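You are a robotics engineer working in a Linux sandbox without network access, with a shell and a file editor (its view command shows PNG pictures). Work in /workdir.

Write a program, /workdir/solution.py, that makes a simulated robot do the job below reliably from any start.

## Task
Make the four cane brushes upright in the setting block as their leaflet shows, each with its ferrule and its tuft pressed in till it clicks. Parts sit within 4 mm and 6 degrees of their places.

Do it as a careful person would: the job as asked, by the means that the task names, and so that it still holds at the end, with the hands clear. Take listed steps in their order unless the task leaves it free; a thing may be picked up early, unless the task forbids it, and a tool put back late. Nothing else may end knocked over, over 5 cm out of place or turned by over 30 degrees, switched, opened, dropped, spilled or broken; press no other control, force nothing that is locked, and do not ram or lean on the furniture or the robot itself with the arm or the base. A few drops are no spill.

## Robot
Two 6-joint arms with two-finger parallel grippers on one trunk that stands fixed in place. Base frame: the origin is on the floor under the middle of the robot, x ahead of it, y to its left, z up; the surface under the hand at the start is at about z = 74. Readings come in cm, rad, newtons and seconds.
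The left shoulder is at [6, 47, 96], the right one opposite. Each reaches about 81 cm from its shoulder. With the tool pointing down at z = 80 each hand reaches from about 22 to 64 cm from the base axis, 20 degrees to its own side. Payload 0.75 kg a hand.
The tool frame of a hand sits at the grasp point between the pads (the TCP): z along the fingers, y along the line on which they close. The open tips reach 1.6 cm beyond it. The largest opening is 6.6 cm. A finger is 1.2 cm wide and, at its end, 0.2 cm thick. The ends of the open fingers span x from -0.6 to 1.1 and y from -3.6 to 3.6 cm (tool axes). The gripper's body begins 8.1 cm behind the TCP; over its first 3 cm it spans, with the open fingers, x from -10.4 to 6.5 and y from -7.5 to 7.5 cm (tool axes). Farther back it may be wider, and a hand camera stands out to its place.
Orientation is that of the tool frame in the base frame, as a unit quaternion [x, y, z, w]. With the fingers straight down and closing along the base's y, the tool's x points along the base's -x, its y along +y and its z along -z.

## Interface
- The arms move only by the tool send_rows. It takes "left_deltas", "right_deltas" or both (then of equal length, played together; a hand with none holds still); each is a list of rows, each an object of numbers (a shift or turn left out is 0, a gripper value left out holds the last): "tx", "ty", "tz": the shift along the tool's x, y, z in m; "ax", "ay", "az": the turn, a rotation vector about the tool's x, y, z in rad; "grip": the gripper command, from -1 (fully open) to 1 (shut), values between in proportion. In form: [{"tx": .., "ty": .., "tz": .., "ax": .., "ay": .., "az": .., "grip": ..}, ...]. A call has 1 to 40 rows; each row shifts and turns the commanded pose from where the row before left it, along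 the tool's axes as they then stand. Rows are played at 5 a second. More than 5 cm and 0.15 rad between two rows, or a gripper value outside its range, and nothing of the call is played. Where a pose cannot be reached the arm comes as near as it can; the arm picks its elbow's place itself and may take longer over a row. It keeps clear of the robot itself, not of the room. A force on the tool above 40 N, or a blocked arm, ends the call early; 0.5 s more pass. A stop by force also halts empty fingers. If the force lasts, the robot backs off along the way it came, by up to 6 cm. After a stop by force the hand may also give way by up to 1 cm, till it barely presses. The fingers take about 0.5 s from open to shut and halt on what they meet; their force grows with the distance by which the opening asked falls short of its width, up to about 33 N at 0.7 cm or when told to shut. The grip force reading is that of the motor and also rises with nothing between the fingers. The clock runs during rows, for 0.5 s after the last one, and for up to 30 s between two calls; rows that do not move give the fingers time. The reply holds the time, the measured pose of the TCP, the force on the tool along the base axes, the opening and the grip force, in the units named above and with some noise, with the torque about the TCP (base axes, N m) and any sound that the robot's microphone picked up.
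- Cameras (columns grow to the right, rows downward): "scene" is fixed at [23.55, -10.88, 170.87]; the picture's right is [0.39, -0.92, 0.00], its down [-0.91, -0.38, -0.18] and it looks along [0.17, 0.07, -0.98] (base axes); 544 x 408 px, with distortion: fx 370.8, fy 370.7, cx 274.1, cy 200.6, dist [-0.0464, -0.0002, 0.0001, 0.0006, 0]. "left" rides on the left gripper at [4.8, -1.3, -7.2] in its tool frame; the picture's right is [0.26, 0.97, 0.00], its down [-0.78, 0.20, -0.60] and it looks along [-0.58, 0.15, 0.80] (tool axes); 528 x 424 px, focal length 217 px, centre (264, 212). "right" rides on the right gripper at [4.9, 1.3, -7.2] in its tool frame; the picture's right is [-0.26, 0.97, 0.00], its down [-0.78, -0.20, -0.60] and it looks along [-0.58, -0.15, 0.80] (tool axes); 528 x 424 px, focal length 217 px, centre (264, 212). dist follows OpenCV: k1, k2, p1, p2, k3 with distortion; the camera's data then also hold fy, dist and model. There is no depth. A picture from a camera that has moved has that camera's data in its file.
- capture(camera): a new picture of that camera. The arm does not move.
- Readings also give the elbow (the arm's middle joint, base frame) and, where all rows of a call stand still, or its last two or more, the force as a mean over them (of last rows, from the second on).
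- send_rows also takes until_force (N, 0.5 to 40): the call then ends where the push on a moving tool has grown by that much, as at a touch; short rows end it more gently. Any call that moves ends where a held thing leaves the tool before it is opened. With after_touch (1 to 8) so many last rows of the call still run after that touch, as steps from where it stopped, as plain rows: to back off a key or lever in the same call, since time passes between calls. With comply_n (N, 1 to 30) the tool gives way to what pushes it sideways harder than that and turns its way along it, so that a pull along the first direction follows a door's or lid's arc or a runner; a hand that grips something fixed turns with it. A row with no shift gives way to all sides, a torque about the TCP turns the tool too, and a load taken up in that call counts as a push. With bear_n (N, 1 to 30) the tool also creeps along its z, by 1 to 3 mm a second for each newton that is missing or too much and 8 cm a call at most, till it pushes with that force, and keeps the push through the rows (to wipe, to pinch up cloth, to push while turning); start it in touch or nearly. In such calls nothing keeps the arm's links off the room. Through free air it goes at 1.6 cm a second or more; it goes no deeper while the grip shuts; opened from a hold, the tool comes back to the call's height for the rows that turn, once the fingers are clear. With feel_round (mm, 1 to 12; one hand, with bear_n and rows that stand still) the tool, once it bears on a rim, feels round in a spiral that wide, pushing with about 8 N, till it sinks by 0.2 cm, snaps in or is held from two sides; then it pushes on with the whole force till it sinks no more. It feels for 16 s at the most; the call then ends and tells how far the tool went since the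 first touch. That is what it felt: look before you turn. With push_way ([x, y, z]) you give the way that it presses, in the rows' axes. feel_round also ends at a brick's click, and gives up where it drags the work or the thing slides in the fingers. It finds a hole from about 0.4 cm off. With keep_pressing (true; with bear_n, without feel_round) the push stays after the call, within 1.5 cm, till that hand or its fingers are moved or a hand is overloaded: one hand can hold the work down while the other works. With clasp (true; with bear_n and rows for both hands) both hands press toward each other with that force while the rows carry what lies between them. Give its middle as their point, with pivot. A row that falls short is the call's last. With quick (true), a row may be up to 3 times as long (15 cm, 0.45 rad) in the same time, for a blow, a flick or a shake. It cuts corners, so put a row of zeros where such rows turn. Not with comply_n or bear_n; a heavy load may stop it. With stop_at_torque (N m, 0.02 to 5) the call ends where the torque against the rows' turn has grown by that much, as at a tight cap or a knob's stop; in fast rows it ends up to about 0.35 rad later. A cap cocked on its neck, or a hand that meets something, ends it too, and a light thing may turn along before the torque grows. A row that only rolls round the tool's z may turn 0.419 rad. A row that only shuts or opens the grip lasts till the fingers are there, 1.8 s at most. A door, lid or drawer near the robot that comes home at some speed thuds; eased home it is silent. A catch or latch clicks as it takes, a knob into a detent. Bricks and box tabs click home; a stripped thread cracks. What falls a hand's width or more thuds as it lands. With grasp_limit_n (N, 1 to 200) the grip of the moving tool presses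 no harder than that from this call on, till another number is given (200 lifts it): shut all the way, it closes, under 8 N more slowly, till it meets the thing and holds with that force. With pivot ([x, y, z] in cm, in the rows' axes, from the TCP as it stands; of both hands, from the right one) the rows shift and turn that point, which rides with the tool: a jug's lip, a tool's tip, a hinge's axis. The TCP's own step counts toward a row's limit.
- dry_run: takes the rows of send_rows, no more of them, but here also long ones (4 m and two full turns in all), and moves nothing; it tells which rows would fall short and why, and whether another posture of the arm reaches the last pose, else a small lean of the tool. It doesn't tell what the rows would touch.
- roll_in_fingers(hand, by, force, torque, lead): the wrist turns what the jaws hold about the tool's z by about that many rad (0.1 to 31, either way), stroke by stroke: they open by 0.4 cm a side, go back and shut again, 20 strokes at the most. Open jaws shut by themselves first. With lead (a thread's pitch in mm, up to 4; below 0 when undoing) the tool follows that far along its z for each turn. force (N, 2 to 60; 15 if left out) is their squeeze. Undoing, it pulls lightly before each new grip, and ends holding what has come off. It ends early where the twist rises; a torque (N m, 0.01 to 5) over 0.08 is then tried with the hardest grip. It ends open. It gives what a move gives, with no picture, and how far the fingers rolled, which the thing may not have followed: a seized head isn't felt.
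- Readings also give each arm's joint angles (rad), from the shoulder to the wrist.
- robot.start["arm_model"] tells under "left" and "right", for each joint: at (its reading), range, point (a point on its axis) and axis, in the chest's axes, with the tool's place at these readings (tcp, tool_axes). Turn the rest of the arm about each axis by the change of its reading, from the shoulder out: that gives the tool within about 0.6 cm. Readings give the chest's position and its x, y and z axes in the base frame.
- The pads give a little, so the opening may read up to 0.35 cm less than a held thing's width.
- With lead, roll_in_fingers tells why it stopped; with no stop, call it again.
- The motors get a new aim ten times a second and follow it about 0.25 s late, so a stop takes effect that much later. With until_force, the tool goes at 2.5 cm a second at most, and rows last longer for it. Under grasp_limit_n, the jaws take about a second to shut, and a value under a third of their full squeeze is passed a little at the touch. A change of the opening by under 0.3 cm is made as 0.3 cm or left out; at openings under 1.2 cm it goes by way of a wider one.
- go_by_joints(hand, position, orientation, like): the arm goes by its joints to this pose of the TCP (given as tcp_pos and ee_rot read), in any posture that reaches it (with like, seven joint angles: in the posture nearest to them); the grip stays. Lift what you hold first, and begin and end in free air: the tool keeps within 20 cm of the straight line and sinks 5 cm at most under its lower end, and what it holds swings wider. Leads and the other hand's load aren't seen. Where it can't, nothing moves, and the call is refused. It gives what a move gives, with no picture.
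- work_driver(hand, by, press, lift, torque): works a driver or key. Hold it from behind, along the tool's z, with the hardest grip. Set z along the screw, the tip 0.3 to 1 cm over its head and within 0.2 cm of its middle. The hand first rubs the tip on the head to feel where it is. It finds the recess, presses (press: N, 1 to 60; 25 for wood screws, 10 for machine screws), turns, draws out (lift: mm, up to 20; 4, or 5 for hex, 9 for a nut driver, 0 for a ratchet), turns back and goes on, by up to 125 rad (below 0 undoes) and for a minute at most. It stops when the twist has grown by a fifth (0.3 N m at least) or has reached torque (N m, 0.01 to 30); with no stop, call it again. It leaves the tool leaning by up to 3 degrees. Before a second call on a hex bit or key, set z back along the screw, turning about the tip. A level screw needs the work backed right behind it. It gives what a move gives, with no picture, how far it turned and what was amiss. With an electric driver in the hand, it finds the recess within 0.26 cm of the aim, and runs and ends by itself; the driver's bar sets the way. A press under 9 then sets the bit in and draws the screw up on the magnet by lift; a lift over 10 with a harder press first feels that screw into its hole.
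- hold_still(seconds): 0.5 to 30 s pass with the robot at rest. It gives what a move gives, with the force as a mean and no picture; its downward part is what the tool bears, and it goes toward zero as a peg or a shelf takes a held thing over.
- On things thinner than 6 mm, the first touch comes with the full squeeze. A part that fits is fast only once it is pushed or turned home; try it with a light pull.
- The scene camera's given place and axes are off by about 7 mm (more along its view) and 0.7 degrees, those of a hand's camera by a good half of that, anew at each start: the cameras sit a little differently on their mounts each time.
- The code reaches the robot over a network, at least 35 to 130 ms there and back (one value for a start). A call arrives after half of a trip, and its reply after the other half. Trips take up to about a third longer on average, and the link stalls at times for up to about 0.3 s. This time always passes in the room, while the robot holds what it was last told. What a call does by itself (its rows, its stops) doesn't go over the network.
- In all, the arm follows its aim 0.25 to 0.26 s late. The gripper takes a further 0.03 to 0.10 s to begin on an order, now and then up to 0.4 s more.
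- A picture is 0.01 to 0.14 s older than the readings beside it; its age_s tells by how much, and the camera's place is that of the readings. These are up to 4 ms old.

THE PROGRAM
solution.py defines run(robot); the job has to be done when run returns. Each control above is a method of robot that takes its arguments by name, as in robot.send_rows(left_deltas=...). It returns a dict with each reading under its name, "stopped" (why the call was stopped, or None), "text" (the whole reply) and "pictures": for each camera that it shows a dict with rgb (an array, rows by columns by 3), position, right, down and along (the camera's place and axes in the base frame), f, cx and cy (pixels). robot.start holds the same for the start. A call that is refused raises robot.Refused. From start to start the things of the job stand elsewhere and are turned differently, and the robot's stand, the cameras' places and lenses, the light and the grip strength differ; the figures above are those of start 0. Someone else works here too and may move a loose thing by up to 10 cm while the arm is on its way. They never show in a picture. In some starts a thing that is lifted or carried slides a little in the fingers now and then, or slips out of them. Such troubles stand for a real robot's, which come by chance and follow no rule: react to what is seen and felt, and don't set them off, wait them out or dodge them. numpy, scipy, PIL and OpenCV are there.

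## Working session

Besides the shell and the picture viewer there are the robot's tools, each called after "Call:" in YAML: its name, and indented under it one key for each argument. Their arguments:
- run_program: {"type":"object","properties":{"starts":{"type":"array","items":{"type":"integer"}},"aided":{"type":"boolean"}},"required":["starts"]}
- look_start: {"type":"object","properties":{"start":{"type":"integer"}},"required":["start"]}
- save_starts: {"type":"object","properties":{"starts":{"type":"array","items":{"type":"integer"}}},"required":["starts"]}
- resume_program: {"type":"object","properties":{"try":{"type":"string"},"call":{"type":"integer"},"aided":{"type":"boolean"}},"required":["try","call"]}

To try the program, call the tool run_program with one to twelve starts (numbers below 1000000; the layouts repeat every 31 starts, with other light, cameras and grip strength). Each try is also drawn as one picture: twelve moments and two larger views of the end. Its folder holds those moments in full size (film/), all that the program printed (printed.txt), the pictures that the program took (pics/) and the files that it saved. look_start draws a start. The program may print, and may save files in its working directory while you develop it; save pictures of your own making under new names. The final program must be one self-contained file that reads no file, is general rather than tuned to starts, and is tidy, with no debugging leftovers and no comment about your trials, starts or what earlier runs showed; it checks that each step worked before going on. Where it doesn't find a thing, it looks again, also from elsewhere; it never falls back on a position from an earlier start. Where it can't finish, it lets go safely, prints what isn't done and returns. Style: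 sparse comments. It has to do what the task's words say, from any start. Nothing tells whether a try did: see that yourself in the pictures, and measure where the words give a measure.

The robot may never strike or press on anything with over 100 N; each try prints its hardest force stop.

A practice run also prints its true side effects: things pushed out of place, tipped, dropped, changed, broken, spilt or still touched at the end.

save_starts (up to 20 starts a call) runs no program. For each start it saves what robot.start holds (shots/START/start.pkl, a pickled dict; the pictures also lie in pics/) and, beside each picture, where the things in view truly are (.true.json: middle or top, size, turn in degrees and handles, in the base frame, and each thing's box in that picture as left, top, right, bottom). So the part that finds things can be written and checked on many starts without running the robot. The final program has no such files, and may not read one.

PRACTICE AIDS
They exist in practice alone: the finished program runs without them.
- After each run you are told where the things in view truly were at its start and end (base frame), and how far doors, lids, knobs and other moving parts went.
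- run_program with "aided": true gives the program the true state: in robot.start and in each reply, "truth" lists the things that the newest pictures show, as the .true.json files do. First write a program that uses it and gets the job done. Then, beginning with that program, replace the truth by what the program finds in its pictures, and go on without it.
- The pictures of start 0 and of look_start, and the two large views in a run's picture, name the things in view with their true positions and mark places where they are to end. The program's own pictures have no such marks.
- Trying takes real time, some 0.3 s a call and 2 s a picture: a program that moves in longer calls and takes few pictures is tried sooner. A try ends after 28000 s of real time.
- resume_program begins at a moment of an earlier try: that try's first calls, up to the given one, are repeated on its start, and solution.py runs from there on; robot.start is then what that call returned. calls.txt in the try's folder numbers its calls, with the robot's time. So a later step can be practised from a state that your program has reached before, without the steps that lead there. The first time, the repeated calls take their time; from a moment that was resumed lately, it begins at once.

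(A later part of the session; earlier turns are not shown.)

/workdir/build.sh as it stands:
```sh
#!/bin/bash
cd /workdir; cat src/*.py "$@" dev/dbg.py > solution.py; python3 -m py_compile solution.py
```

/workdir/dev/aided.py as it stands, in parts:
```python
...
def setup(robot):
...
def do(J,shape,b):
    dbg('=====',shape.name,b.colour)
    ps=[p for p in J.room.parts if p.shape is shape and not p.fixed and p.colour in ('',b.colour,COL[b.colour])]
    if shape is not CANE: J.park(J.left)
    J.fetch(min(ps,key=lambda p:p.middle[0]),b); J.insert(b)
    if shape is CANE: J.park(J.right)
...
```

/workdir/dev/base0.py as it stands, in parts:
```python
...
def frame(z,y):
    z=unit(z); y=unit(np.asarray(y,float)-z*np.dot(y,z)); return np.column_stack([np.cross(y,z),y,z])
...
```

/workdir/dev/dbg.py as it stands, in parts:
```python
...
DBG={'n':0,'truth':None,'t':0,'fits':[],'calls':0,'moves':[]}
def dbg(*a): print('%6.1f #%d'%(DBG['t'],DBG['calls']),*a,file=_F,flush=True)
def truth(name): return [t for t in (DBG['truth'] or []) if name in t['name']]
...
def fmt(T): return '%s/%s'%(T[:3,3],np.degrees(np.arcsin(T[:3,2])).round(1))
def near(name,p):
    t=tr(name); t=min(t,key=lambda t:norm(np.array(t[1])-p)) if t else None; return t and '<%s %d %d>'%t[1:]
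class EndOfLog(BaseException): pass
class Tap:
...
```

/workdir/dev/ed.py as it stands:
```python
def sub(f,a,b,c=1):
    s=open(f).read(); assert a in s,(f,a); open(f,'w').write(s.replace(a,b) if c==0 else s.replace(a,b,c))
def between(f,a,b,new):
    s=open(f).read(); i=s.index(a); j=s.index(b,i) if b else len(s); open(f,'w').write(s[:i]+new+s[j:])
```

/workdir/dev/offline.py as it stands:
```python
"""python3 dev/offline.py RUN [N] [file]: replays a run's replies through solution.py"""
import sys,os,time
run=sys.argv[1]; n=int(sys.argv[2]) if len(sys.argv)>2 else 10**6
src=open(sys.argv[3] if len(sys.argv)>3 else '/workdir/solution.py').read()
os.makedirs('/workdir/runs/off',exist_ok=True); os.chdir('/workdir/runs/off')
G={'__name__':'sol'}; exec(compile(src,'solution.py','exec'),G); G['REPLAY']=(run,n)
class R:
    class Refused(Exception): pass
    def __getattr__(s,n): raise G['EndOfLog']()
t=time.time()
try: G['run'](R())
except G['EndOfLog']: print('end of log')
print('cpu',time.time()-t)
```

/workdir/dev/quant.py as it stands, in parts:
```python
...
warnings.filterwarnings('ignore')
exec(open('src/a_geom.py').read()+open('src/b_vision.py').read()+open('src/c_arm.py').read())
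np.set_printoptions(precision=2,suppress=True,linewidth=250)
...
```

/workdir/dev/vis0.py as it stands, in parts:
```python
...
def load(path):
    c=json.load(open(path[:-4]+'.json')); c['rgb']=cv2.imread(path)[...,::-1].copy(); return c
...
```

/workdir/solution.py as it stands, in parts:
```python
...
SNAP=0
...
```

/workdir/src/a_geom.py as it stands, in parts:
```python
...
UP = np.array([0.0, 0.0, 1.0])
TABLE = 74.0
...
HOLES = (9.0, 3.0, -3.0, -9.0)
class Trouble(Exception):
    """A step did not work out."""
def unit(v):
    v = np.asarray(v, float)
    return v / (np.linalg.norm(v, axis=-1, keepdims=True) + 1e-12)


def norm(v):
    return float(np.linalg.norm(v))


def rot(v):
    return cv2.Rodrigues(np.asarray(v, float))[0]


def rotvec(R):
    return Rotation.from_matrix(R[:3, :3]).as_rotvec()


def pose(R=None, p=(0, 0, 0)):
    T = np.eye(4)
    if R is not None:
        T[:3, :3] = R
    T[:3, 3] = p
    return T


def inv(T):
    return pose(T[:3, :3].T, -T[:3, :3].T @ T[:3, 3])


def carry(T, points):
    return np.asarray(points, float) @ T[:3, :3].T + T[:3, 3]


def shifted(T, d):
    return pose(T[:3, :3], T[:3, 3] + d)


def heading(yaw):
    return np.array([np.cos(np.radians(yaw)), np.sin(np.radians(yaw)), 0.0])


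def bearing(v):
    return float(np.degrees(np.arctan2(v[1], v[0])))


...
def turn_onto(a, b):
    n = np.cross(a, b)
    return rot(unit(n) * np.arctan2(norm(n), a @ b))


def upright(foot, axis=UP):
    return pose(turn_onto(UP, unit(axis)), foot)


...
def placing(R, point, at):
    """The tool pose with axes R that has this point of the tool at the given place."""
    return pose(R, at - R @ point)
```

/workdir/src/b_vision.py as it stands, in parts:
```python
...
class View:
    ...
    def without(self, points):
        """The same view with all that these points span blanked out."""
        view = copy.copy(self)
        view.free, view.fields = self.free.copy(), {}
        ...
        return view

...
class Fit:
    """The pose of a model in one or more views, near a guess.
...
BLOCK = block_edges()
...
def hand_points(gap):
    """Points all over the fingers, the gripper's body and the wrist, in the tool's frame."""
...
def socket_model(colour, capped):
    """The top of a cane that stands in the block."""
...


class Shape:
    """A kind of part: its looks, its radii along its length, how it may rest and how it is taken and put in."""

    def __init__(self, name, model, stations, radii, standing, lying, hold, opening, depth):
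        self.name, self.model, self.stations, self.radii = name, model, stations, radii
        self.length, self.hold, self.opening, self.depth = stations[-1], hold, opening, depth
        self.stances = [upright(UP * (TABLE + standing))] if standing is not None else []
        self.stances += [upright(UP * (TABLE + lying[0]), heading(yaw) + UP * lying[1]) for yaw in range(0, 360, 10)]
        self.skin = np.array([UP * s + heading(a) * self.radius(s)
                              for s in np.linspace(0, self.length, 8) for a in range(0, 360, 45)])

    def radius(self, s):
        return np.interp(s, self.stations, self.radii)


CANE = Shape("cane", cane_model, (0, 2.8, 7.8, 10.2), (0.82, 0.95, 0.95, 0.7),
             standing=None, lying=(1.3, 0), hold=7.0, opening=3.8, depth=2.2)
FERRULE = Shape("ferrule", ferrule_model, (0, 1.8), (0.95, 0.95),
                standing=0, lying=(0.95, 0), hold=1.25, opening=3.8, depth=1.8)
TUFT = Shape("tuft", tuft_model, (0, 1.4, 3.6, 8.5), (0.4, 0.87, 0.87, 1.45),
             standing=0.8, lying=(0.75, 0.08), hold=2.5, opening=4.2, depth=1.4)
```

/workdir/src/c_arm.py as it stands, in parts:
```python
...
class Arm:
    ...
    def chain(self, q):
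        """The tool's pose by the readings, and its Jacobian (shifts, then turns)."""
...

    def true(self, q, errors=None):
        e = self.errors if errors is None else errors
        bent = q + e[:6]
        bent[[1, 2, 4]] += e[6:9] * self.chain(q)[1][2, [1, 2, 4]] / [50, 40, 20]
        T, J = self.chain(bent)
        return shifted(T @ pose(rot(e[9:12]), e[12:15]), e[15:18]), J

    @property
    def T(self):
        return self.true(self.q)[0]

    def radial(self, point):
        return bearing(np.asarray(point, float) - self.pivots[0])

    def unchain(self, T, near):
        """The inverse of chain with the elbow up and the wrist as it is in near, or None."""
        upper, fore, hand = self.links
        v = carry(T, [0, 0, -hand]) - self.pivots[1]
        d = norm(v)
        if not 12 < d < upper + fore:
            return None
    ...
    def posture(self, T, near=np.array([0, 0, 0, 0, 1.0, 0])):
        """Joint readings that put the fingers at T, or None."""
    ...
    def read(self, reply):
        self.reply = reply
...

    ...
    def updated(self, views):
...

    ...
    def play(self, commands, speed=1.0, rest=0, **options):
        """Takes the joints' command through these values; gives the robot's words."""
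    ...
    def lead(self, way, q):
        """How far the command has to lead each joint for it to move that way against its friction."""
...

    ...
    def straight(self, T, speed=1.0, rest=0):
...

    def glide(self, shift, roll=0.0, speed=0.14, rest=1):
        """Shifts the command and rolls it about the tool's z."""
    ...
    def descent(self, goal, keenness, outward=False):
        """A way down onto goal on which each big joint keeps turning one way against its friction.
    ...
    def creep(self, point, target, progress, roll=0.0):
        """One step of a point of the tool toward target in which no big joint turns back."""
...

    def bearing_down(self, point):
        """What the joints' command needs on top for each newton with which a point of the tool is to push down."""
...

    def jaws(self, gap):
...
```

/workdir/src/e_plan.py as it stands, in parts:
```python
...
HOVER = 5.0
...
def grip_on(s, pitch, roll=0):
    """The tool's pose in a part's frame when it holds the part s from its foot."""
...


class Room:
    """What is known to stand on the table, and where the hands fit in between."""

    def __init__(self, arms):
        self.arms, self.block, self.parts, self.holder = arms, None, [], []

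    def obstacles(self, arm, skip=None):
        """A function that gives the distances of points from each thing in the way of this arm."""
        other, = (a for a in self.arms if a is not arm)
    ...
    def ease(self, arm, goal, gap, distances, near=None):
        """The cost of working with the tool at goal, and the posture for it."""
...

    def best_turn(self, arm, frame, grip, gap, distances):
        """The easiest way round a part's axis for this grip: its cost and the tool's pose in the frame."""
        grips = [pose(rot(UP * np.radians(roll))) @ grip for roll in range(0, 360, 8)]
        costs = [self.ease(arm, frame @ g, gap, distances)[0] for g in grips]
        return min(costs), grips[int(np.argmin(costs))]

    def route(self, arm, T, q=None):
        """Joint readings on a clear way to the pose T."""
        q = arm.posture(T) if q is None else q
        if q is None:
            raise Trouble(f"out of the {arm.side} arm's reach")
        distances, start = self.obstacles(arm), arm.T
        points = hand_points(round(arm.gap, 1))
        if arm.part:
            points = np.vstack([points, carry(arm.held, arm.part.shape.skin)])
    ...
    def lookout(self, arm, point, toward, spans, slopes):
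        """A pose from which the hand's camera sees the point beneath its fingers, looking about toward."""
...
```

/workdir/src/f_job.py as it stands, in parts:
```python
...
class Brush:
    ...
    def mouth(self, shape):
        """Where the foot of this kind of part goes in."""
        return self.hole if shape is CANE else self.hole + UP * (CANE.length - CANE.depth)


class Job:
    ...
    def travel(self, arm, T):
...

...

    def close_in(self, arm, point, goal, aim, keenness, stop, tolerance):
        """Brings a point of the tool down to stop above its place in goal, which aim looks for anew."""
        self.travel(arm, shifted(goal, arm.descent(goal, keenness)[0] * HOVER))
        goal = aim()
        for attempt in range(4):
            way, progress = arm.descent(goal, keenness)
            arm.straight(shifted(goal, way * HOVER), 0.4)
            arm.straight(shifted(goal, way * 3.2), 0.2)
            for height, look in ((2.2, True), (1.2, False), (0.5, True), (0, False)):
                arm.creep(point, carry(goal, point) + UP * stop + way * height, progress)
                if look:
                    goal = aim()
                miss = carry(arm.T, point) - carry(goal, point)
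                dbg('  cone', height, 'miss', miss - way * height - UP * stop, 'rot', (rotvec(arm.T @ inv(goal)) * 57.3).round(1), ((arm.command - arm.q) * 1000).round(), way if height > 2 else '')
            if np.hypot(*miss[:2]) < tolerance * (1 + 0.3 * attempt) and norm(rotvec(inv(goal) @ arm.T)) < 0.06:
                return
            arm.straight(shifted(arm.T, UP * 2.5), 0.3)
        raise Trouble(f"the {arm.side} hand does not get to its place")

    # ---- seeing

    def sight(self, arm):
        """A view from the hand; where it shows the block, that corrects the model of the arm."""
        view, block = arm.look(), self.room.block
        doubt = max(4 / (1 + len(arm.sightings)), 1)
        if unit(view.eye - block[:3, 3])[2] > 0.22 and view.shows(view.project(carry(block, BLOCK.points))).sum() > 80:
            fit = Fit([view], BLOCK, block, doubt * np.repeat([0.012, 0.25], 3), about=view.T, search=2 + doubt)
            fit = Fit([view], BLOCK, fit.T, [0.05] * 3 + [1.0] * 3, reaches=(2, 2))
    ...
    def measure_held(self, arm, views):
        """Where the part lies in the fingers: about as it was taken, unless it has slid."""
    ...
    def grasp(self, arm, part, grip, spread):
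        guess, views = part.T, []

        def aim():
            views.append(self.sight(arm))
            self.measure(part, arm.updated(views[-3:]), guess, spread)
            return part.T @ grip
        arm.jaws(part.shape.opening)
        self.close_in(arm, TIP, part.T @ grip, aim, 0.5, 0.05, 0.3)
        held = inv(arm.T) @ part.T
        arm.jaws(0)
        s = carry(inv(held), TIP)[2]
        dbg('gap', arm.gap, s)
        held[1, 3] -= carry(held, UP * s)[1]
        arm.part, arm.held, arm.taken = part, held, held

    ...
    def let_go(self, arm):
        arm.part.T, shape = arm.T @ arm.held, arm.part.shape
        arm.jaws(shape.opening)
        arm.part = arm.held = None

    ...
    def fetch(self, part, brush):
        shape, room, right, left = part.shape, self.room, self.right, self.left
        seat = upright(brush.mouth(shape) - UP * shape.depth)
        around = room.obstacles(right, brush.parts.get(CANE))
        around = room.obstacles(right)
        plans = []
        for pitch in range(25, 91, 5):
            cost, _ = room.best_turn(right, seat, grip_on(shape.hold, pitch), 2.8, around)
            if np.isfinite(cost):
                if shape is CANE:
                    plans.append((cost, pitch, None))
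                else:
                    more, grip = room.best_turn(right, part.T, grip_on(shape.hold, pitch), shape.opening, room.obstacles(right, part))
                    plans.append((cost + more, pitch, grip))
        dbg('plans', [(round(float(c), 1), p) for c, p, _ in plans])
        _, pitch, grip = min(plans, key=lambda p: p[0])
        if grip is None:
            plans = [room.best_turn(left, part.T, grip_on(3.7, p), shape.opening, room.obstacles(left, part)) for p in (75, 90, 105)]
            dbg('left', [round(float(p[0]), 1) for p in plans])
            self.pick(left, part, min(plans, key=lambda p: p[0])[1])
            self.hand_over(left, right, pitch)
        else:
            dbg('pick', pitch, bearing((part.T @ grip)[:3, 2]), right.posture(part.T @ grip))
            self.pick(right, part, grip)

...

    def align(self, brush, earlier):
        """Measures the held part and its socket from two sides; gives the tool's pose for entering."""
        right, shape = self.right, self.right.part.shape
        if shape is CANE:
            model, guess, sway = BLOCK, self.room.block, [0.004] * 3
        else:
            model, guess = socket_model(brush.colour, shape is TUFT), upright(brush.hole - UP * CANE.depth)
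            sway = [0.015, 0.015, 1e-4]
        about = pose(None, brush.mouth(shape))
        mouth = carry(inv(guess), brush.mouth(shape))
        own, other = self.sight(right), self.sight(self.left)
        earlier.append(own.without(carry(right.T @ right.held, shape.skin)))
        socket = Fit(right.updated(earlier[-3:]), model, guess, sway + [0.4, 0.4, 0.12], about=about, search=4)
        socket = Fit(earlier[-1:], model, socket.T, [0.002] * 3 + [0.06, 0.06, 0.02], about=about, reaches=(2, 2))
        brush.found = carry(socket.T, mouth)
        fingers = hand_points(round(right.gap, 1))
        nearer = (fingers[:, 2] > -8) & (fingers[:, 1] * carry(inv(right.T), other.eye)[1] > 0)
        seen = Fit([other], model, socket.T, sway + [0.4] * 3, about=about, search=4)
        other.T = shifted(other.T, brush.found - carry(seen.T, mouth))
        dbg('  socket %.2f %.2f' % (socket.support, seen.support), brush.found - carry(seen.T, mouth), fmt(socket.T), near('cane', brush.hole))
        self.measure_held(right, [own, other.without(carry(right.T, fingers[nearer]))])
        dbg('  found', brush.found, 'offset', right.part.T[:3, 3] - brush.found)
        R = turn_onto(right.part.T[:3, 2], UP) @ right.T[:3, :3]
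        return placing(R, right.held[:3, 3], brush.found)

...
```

```bash
cd /workdir; cp -r src old/src_026; python3 - <<'E'
import sys; sys.path.insert(0,'dev')
from ed import *
f='src/b_vision.py'
between(f,"class Shape:",None,'''class Shape:
    """A kind of part: its looks, its radii along its length, how it may rest and how it is taken and put in.

    entry is the way in as (tilt in degrees, shift toward the low side, depth of the foot); push is in newtons.
    """

    def __init__(self, name, model, stations, radii, standing, lying, hold, opening, depth, entry, leeway, push):
        self.name, self.model, self.stations, self.radii = name, model, stations, radii
        self.length, self.hold, self.opening = stations[-1], hold, opening
        self.depth, self.entry, self.leeway, self.push = depth, entry, leeway, push
        self.stances = [upright(UP * (TABLE + standing))] if standing is not None else []
        self.stances += [upright(UP * (TABLE + lying[0]), heading(yaw) + UP * lying[1]) for yaw in range(0, 360, 10)]
        self.skin = np.array([UP * s + heading(a) * self.radius(s)
                              for s in np.linspace(0, self.length, 8) for a in range(0, 360, 45)])

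    def radius(self, s):
        return np.interp(s, self.stations, self.radii)


CANE = Shape("cane", cane_model, (0, 2.8, 7.8, 10.2), (0.82, 0.95, 0.95, 0.7),
             standing=None, lying=(1.3, 0), hold=7.0, opening=3.8, depth=2.2, leeway=0.12, push=3,
             entry=[(0, 0, -0.4), (0, 0, -0.05), (0, 0, 0.3), (0, 0, 0.6), (0, 0, 0.9)])
FERRULE = Shape("ferrule", ferrule_model, (0, 1.8), (0.95, 0.95),
                standing=0, lying=(0.95, 0), hold=1.25, opening=3.8, depth=1.8, leeway=0.2, push=12,
                entry=[(32, 0.5, -0.4), (32, 0.35, -0.12), (32, 0.1, 0), (32, -0.08, 0.05), (23, -0.18, 0.16),
                       (15, -0.25, 0.32), (7, -0.3, 0.56), (0, -0.25, 0.9)])
TUFT = Shape("tuft", tuft_model, (0, 1.4, 3.6, 8.5), (0.4, 0.87, 0.87, 1.45),
             standing=0.8, lying=(0.75, 0.08), hold=2.5, opening=4.2, depth=1.4, leeway=0.1, push=33,
             entry=[(32, -0.12, -0.45), (32, -0.18, -0.15), (32, -0.2, 0.1), (25, -0.05, 0.2), (18, 0.1, 0.35),
                    (9, 0.15, 0.55), (0, 0.15, 0.85)])


''')
f='src/e_plan.py'
sub(f,'''class Room:''','''def roll_for(tilt, held):
    """The roll about the tool's z that tilts a held part by so many degrees."""
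    return 2 * np.arcsin(min(np.sin(np.radians(tilt) / 2) / np.hypot(*held[:2, 2]), 0.6))


class Room:''')
between(f,"    def best_turn(","    def route(",'''    def best_turn(self, arm, frame, grip, gap, distances, tilt=0):
        """The easiest way round a part's axis for this grip: its cost and the tool's pose in the frame.

        With tilt, there must also be room to roll the part that far about its foot.
        """
        best, roll = (np.inf, None), roll_for(tilt, inv(grip))
        for turn in range(0, 360, 8):
            turned = pose(rot(UP * np.radians(turn))) @ grip
            cost, q = self.ease(arm, frame @ turned, gap, distances)
            if tilt and cost < best[0]:
                rolled = placing((frame @ turned)[:3, :3] @ rot(UP * roll), inv(grip)[:3, 3], frame[:3, 3])
                cost += 0.5 * self.ease(arm, rolled, 1.8, distances, q)[0] + roll ** 2
            best = min(best, (cost, turned), key=lambda option: option[0])
        return best

''')
f='src/f_job.py'
between(f,"    def close_in(","    # ---- seeing",'''    def close_in(self, arm, point, goal, aim, leeway, keenness, outward=False):
        """Brings a point of the tool down to its place in goal, which aim looks for anew from each height."""
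        self.travel(arm, shifted(goal, arm.descent(goal, keenness, outward)[0] * HOVER))
        goal = aim(HOVER)
        for attempt in range(4):
            way, progress = arm.descent(goal, keenness, outward)
            arm.straight(shifted(goal, way * HOVER), 0.4)
            arm.straight(shifted(goal, way * 3.2), 0.2)
            for height in (2.2, 1.2, 0.5, 0, 0):
                arm.creep(point, carry(goal, point) + way * height, progress)
                if height in (2.2, 0.5):
                    goal = aim(height)
                miss = carry(arm.T, point) - carry(goal, point)
                dbg('  cone', height, 'miss', miss - way * height, 'rot', (rotvec(arm.T @ inv(goal)) * 57.3).round(1), ((arm.command - arm.q) * 1000).round(), way if height > 2 else '')
                if not height and norm(miss * [1, 1, 0.4]) < leeway * (1 + 0.3 * attempt):
                    if norm(rotvec(inv(goal) @ arm.T)) < 0.06:
                        return progress
            arm.straight(shifted(arm.T, UP * 2.5), 0.3)
        raise Trouble(f"the {arm.side} hand does not get to its place")

''')
sub(f,"        def aim():\n            views.append","        def aim(height):\n            views.append")
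sub(f,"            return part.T @ grip\n","            return shifted(part.T @ grip, 0.05 * UP)\n")
sub(f,"part.T @ grip, aim, 0.5, 0.05, 0.3)","part.T @ grip, aim, 0.3, 0.5)")
sub(f,'''        arm.part.T, shape = arm.T @ arm.held, arm.part.shape
        arm.jaws(shape.opening)
''','''        arm.part.T = arm.T @ arm.held
        arm.jaws(arm.gap + 1.5)
''')
sub(f,"        around = room.obstacles(right, brush.parts.get(CANE))\n","")
sub(f,"grip_on(shape.hold, pitch), 2.8, around)","grip_on(shape.hold, pitch), 2.8, around, shape.entry[0][0])")
between(f,"    def align(",None,'''    def align(self, brush, earlier, helped):
        """Measures the held part and its socket; gives where the socket's mouth is for the right arm."""
        right, part = self.right, self.right.part
        shape, about = part.shape, pose(None, brush.mouth(part.shape))
        if shape is CANE:
            model, guess, sway = BLOCK, self.room.block, [0.004] * 3
        else:
            model, guess = socket_model(brush.colour, shape is TUFT), upright(brush.hole - UP * CANE.depth)
            sway = [0.015, 0.015, 1e-4]
        mouth = carry(inv(guess), brush.mouth(shape))
        own = self.sight(right)
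        self.measure_held(right, [own])
        earlier.append(own.without(carry(part.T, shape.skin)))
        socket = Fit(right.updated(earlier[-3:]), model, guess, sway + [0.3, 0.3, 0.1], about=about, search=4)
        support = socket.support
        socket = Fit(earlier[-1:], model, socket.T, [0.002] * 3 + [0.06, 0.06, 0.02], about=about, reaches=(2, 2))
        found = carry(socket.T, mouth)
        dbg('  socket %.2f %.2f' % (support, socket.support), found - brush.mouth(shape), 'ERR own', err(part, brush, found))
        if support < 0.3:
            raise Trouble(f"the socket for the {part} is not to be seen")
        if not helped:
            return found
        other = self.sight(self.left)
        seen = Fit([other], model, socket.T, sway + [0.4] * 3, about=about, search=4)
        other.T = shifted(other.T, found - carry(seen.T, mouth))
        fingers = hand_points(round(right.gap, 1))
        nearer = (fingers[:, 2] > -8) & (fingers[:, 1] * carry(inv(right.T), other.eye)[1] > 0)
        beside = Fit([other.without(carry(right.T, fingers[nearer]))], shape.model(part.colour, held=True), part.T,
                     [0.02, 0.02, 1e-4, 0.2, 0.2, 0.2], search=4)
        ray, look = unit(found - own.eye), unit(found - other.eye)
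        flat, off = (v - look * (v @ look) for v in (ray, beside.T[:3, 3] - part.T[:3, 3]))
        slide = flat @ off / (flat @ flat + 0.1)
        dbg('  beside %.2f %.2f n %d' % (seen.support, beside.support, beside.count), 'slide %.2f' % slide, off - slide * flat, 'ERR two', err(part, brush, found - slide * ray), 'tilt', fmt(beside.T))
        agreed = min(seen.support, beside.support) > 0.45 and norm(off - slide * flat) < 0.2
        return found - slide * ray * agreed

    def watch(self, point, toward, slopes):
        """Brings the left camera to where it sees the point from the side, if it can."""
        try:
            self.left.jaws(0)
            self.travel(self.left, self.room.lookout(self.left, point, toward, (15, 18, 22, 26, 31), slopes))
            return True
        except Trouble:
            return False

    def enter(self, brush, seat, helped, offset):
        """Hooks the tilted part into its socket and rights it; gives the socket's mouth if it went in."""
        right, shape, views = self.right, self.right.part.shape, []
        mouth = brush.mouth(shape)

        def waypoint(tilt, aside, depth):
            level = turn_onto((seat @ right.held)[:3, 2], UP) @ seat[:3, :3]
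            low = unit(level @ rot(UP * roll_for(max(tilt, 1), right.held)) @ right.held[:3, 2] * [1, 1, 0])
            return placing(level @ rot(UP * roll_for(tilt, right.held)), right.held[:3, 3],
                           mouth + offset + low * aside - UP * depth)

        def aim(height):
            mouth[:] = self.align(brush, views, helped and height < HOVER)
            return waypoint(*shape.entry[0])
        progress = self.close_in(right, right.held[:3, 3], waypoint(*shape.entry[0]), aim, shape.leeway, 1, True)
        foot, free = right.held[:3, 3], right.trail
        trace = []
        for before, step in zip(shape.entry, shape.entry[1:]):
            roll, target = roll_for(step[0], right.held) - roll_for(before[0], right.held), carry(waypoint(*step), foot)
            lowest = carry(right.T @ pose(rot(UP * roll)), foot)[2] - 0.55 + right.trail - free
            right.creep(foot, np.r_[target[:2], max(target[2], lowest)], progress, roll)
            trace.append('%d,%d,%d/%d' % (*((carry(right.T, foot) - target) * 100), (right.trail - free) * 100))
        depth = (mouth - carry(right.T, foot))[2]
        dbg('ENTRY', shape.name, shape.entry[0][0], offset, ' '.join(trace), 'D %.2f' % depth, right.reply['right_ft_force'][2], SNAP(self), near(shape.name, mouth), near('cane', brush.hole))
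        return mouth if depth > 0.45 else None

    def press(self, mouth):
        """Sinks the entered part and pushes it home."""
        right, shape = self.right, self.right.part.shape
        foot, free = right.held[:3, 3], right.trail

        def depth():
            return (mouth - carry(right.T, foot))[2]
        while depth() < shape.depth + 0.3 and right.trail - free < 0.5:
            right.glide(0.3 * (mouth - carry(right.T, foot)) * [1, 1, 0] - 0.35 * UP)
            dbg('  sink', carry(right.T, foot) - mouth, 'lag %.2f' % (right.trail - free), right.reply['right_ft_force'])
        command, q, T, start, heard = right.command, right.q, right.T, depth(), ""
        for force in range(3, shape.push + 1, 3):
            if "click" in heard or depth() > shape.depth + 0.7:
                break
            sunk = right.posture(shifted(T, UP * (start - min(depth(), shape.depth))), q) - q
            heard += right.play([command + sunk + force * right.bearing_down(foot)], 0.3, rest=2)
            dbg('  press', force, carry(right.T, foot) - mouth, right.reply['right_ft_force'], (rotvec(right.T @ inv(T)) * 57.3).round(1))
            if right.reply["right_ft_force"][2] > 32:
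                break
        dbg('pressed', SNAP(self), near(shape.name, mouth), near('cane', mouth))
        right.play([right.q + right.lead(np.zeros(6), right.q)], 0.3, rest=1)
        return "click" in heard

    def insert(self, brush):
        right, room, part = self.right, self.room, self.right.part
        shape, mouth = part.shape, brush.mouth(part.shape)
        cost, grip = room.best_turn(right, upright(mouth - UP * shape.depth), inv(right.held), 2.8,
                                    room.obstacles(right), shape.entry[0][0])
        if grip is None:
            raise Trouble(f"the {part} cannot be put in as it is held")
        seat = upright(mouth) @ grip
        dbg('place', cost, bearing(seat[:3, 2]), right.posture(seat))
        self.travel(right, shifted(seat, right.descent(seat, 1, True)[0] * HOVER))
        helped = self.watch(mouth + UP, bearing(seat[:3, 2]) - 90, (30, 40, 50) if shape is CANE else (16, 24, 32))
        ahead = heading(bearing(seat[:3, 2]))
        for offset in (0, 0, 1, -1, 0, 2, -2):
            found = self.enter(brush, seat, helped, ahead * offset * shape.leeway)
            if found is not None:
                break
            right.straight(shifted(right.T, UP * 3), 0.2)
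        else:
            raise Trouble(f"the {part} does not go in")
        self.press(found)
        self.let_go(right)
        part.T, part.fixed, brush.parts[shape] = upright(mouth - UP * shape.depth), True, part
        right.straight(shifted(right.T, -3 * ahead + UP * 1.5), 0.3)
        dbg('done', part, SNAP(self), near(shape.name, mouth), near('cane', mouth))
''')
f='src/c_arm.py'
sub(f,'''    def radial(self''','''    @property
    def trail(self):
        """How far the tool stands above its command."""
        return self.chain(self.q)[0][2, 3] - self.chain(self.command)[0][2, 3]

    def radial(self''')
sub('src/f_job.py',"        return self.hole if shape is CANE else self.hole + UP * (CANE.length - CANE.depth)","        return self.hole + UP * (0 if shape is CANE else CANE.length - CANE.depth)")
sub('dev/dbg.py',"class EndOfLog",'''def SNAP(J): J.right.look(); return ''
def err(part,brush,found):
    t=truth(part.shape.name)
    if not t: return ''
    i=int(np.argmin([abs(carry(DBG['B'],[0,y,0])[1]-brush.hole[1]) for y in HOLES]))
    m=np.array([60.7,-8+HOLES[i],brush.mouth(part.shape)[2]]); rel=part.middle-found
    t=min(t,key=lambda t:norm(np.array(t['centre'])-m-rel)); return rel-(np.array(t['centre'])-m)
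class EndOfLog''')
E
cat > dev/x1.py <<'E'
def run(robot):
    J=setup(robot); k=int(robot.start['left_joint angles'][3]*1000+robot.start['pictures']['scene']['f']*10); i=k%4; m=k//4%4
    if m==0: TUFT.entry=[(0, 0, -0.4), (0, 0, -0.05), (0, 0, 0.3), (0, 0, 0.6), (0, 0, 0.9)]
    if m==1: TUFT.entry=[(20, -0.12, -0.45), (20, -0.15, -0.15), (20, -0.15, 0.1), (16, 0, 0.25), (9, 0.1, 0.5), (0, 0.1, 0.85)]
    for shape in (CANE,FERRULE,TUFT): do(J,shape,J.brushes[i])
E
./build.sh dev/aided.py dev/x1.py; python3 - <<'E'
import pickle
for n in range(31):
    s=pickle.load(open('/workdir/shots/%d/start.pkl'%n,'rb')); k=int(s['left_joint angles'][3]*1000+s['pictures']['scene']['f']*10); print(n,k%4,k//4%4,end=' | ')
E
```

```text
0 3 3 | 1 3 2 | 2 2 2 | 3 2 0 | 4 2 2 | 5 3 3 | 6 3 2 | 7 0 3 | 8 0 3 | 9 3 0 | 10 0 1 | 11 2 0 | 12 2 0 | 13 1 1 | 14 3 2 | 15 3 1 | 16 1 2 | 17 0 1 | 18 0 1 | 19 0 0 | 20 0 2 | 21 1 2 | 22 0 1 | 23 0 2 | 24 2 0 | 25 1 3 | 26 3 3 | 27 0 1 | 28 2 0 | 29 1 0 | 30 2 1 | 
```

```bash
cd /workdir; sed -i 's/^def run(robot):\n    J=setup//' dev/x1.py; python3 - <<'E'
exec(open('/workdir/dev/lib.py').read())
# fake robot: perfect tracking, to exercise the code paths
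print(roll_for(32,inv(grip_on(1.25,50))),roll_for(32,inv(grip_on(1.25,25))))
E
python3 dev/offline.py 026_start1 | tail -2; tail -12 runs/off/dbg.txt | cut -c1-200
```

```text
0.7361478147738967 1.2870022175865687
CRASH AssertionError(('replay differs', 75, 'send_rows', 'capture'))
cpu 18.600520133972168
    self.play(commands, speed, rest)
    ~~~~~~~~~^^^^^^^^^^^^^^^^^^^^^^^
  File "solution.py", line 1340, in play
    try: return _play(self,commands,*a,**k)
                ~~~~~^^^^^^^^^^^^^^^^^^^^^^
  File "solution.py", line 662, in play
    reply = self.robot.send_rows(**{self.side + "_deltas": rows[i:i + 40]}, **options)
  File "solution.py", line 1298, in g
    assert s.old[i][0]==n,('replay differs',i,n,s.old[i][0])
           ^^^^^^^^^^^^^^
AssertionError: ('replay differs', 75, 'send_rows', 'capture')
```

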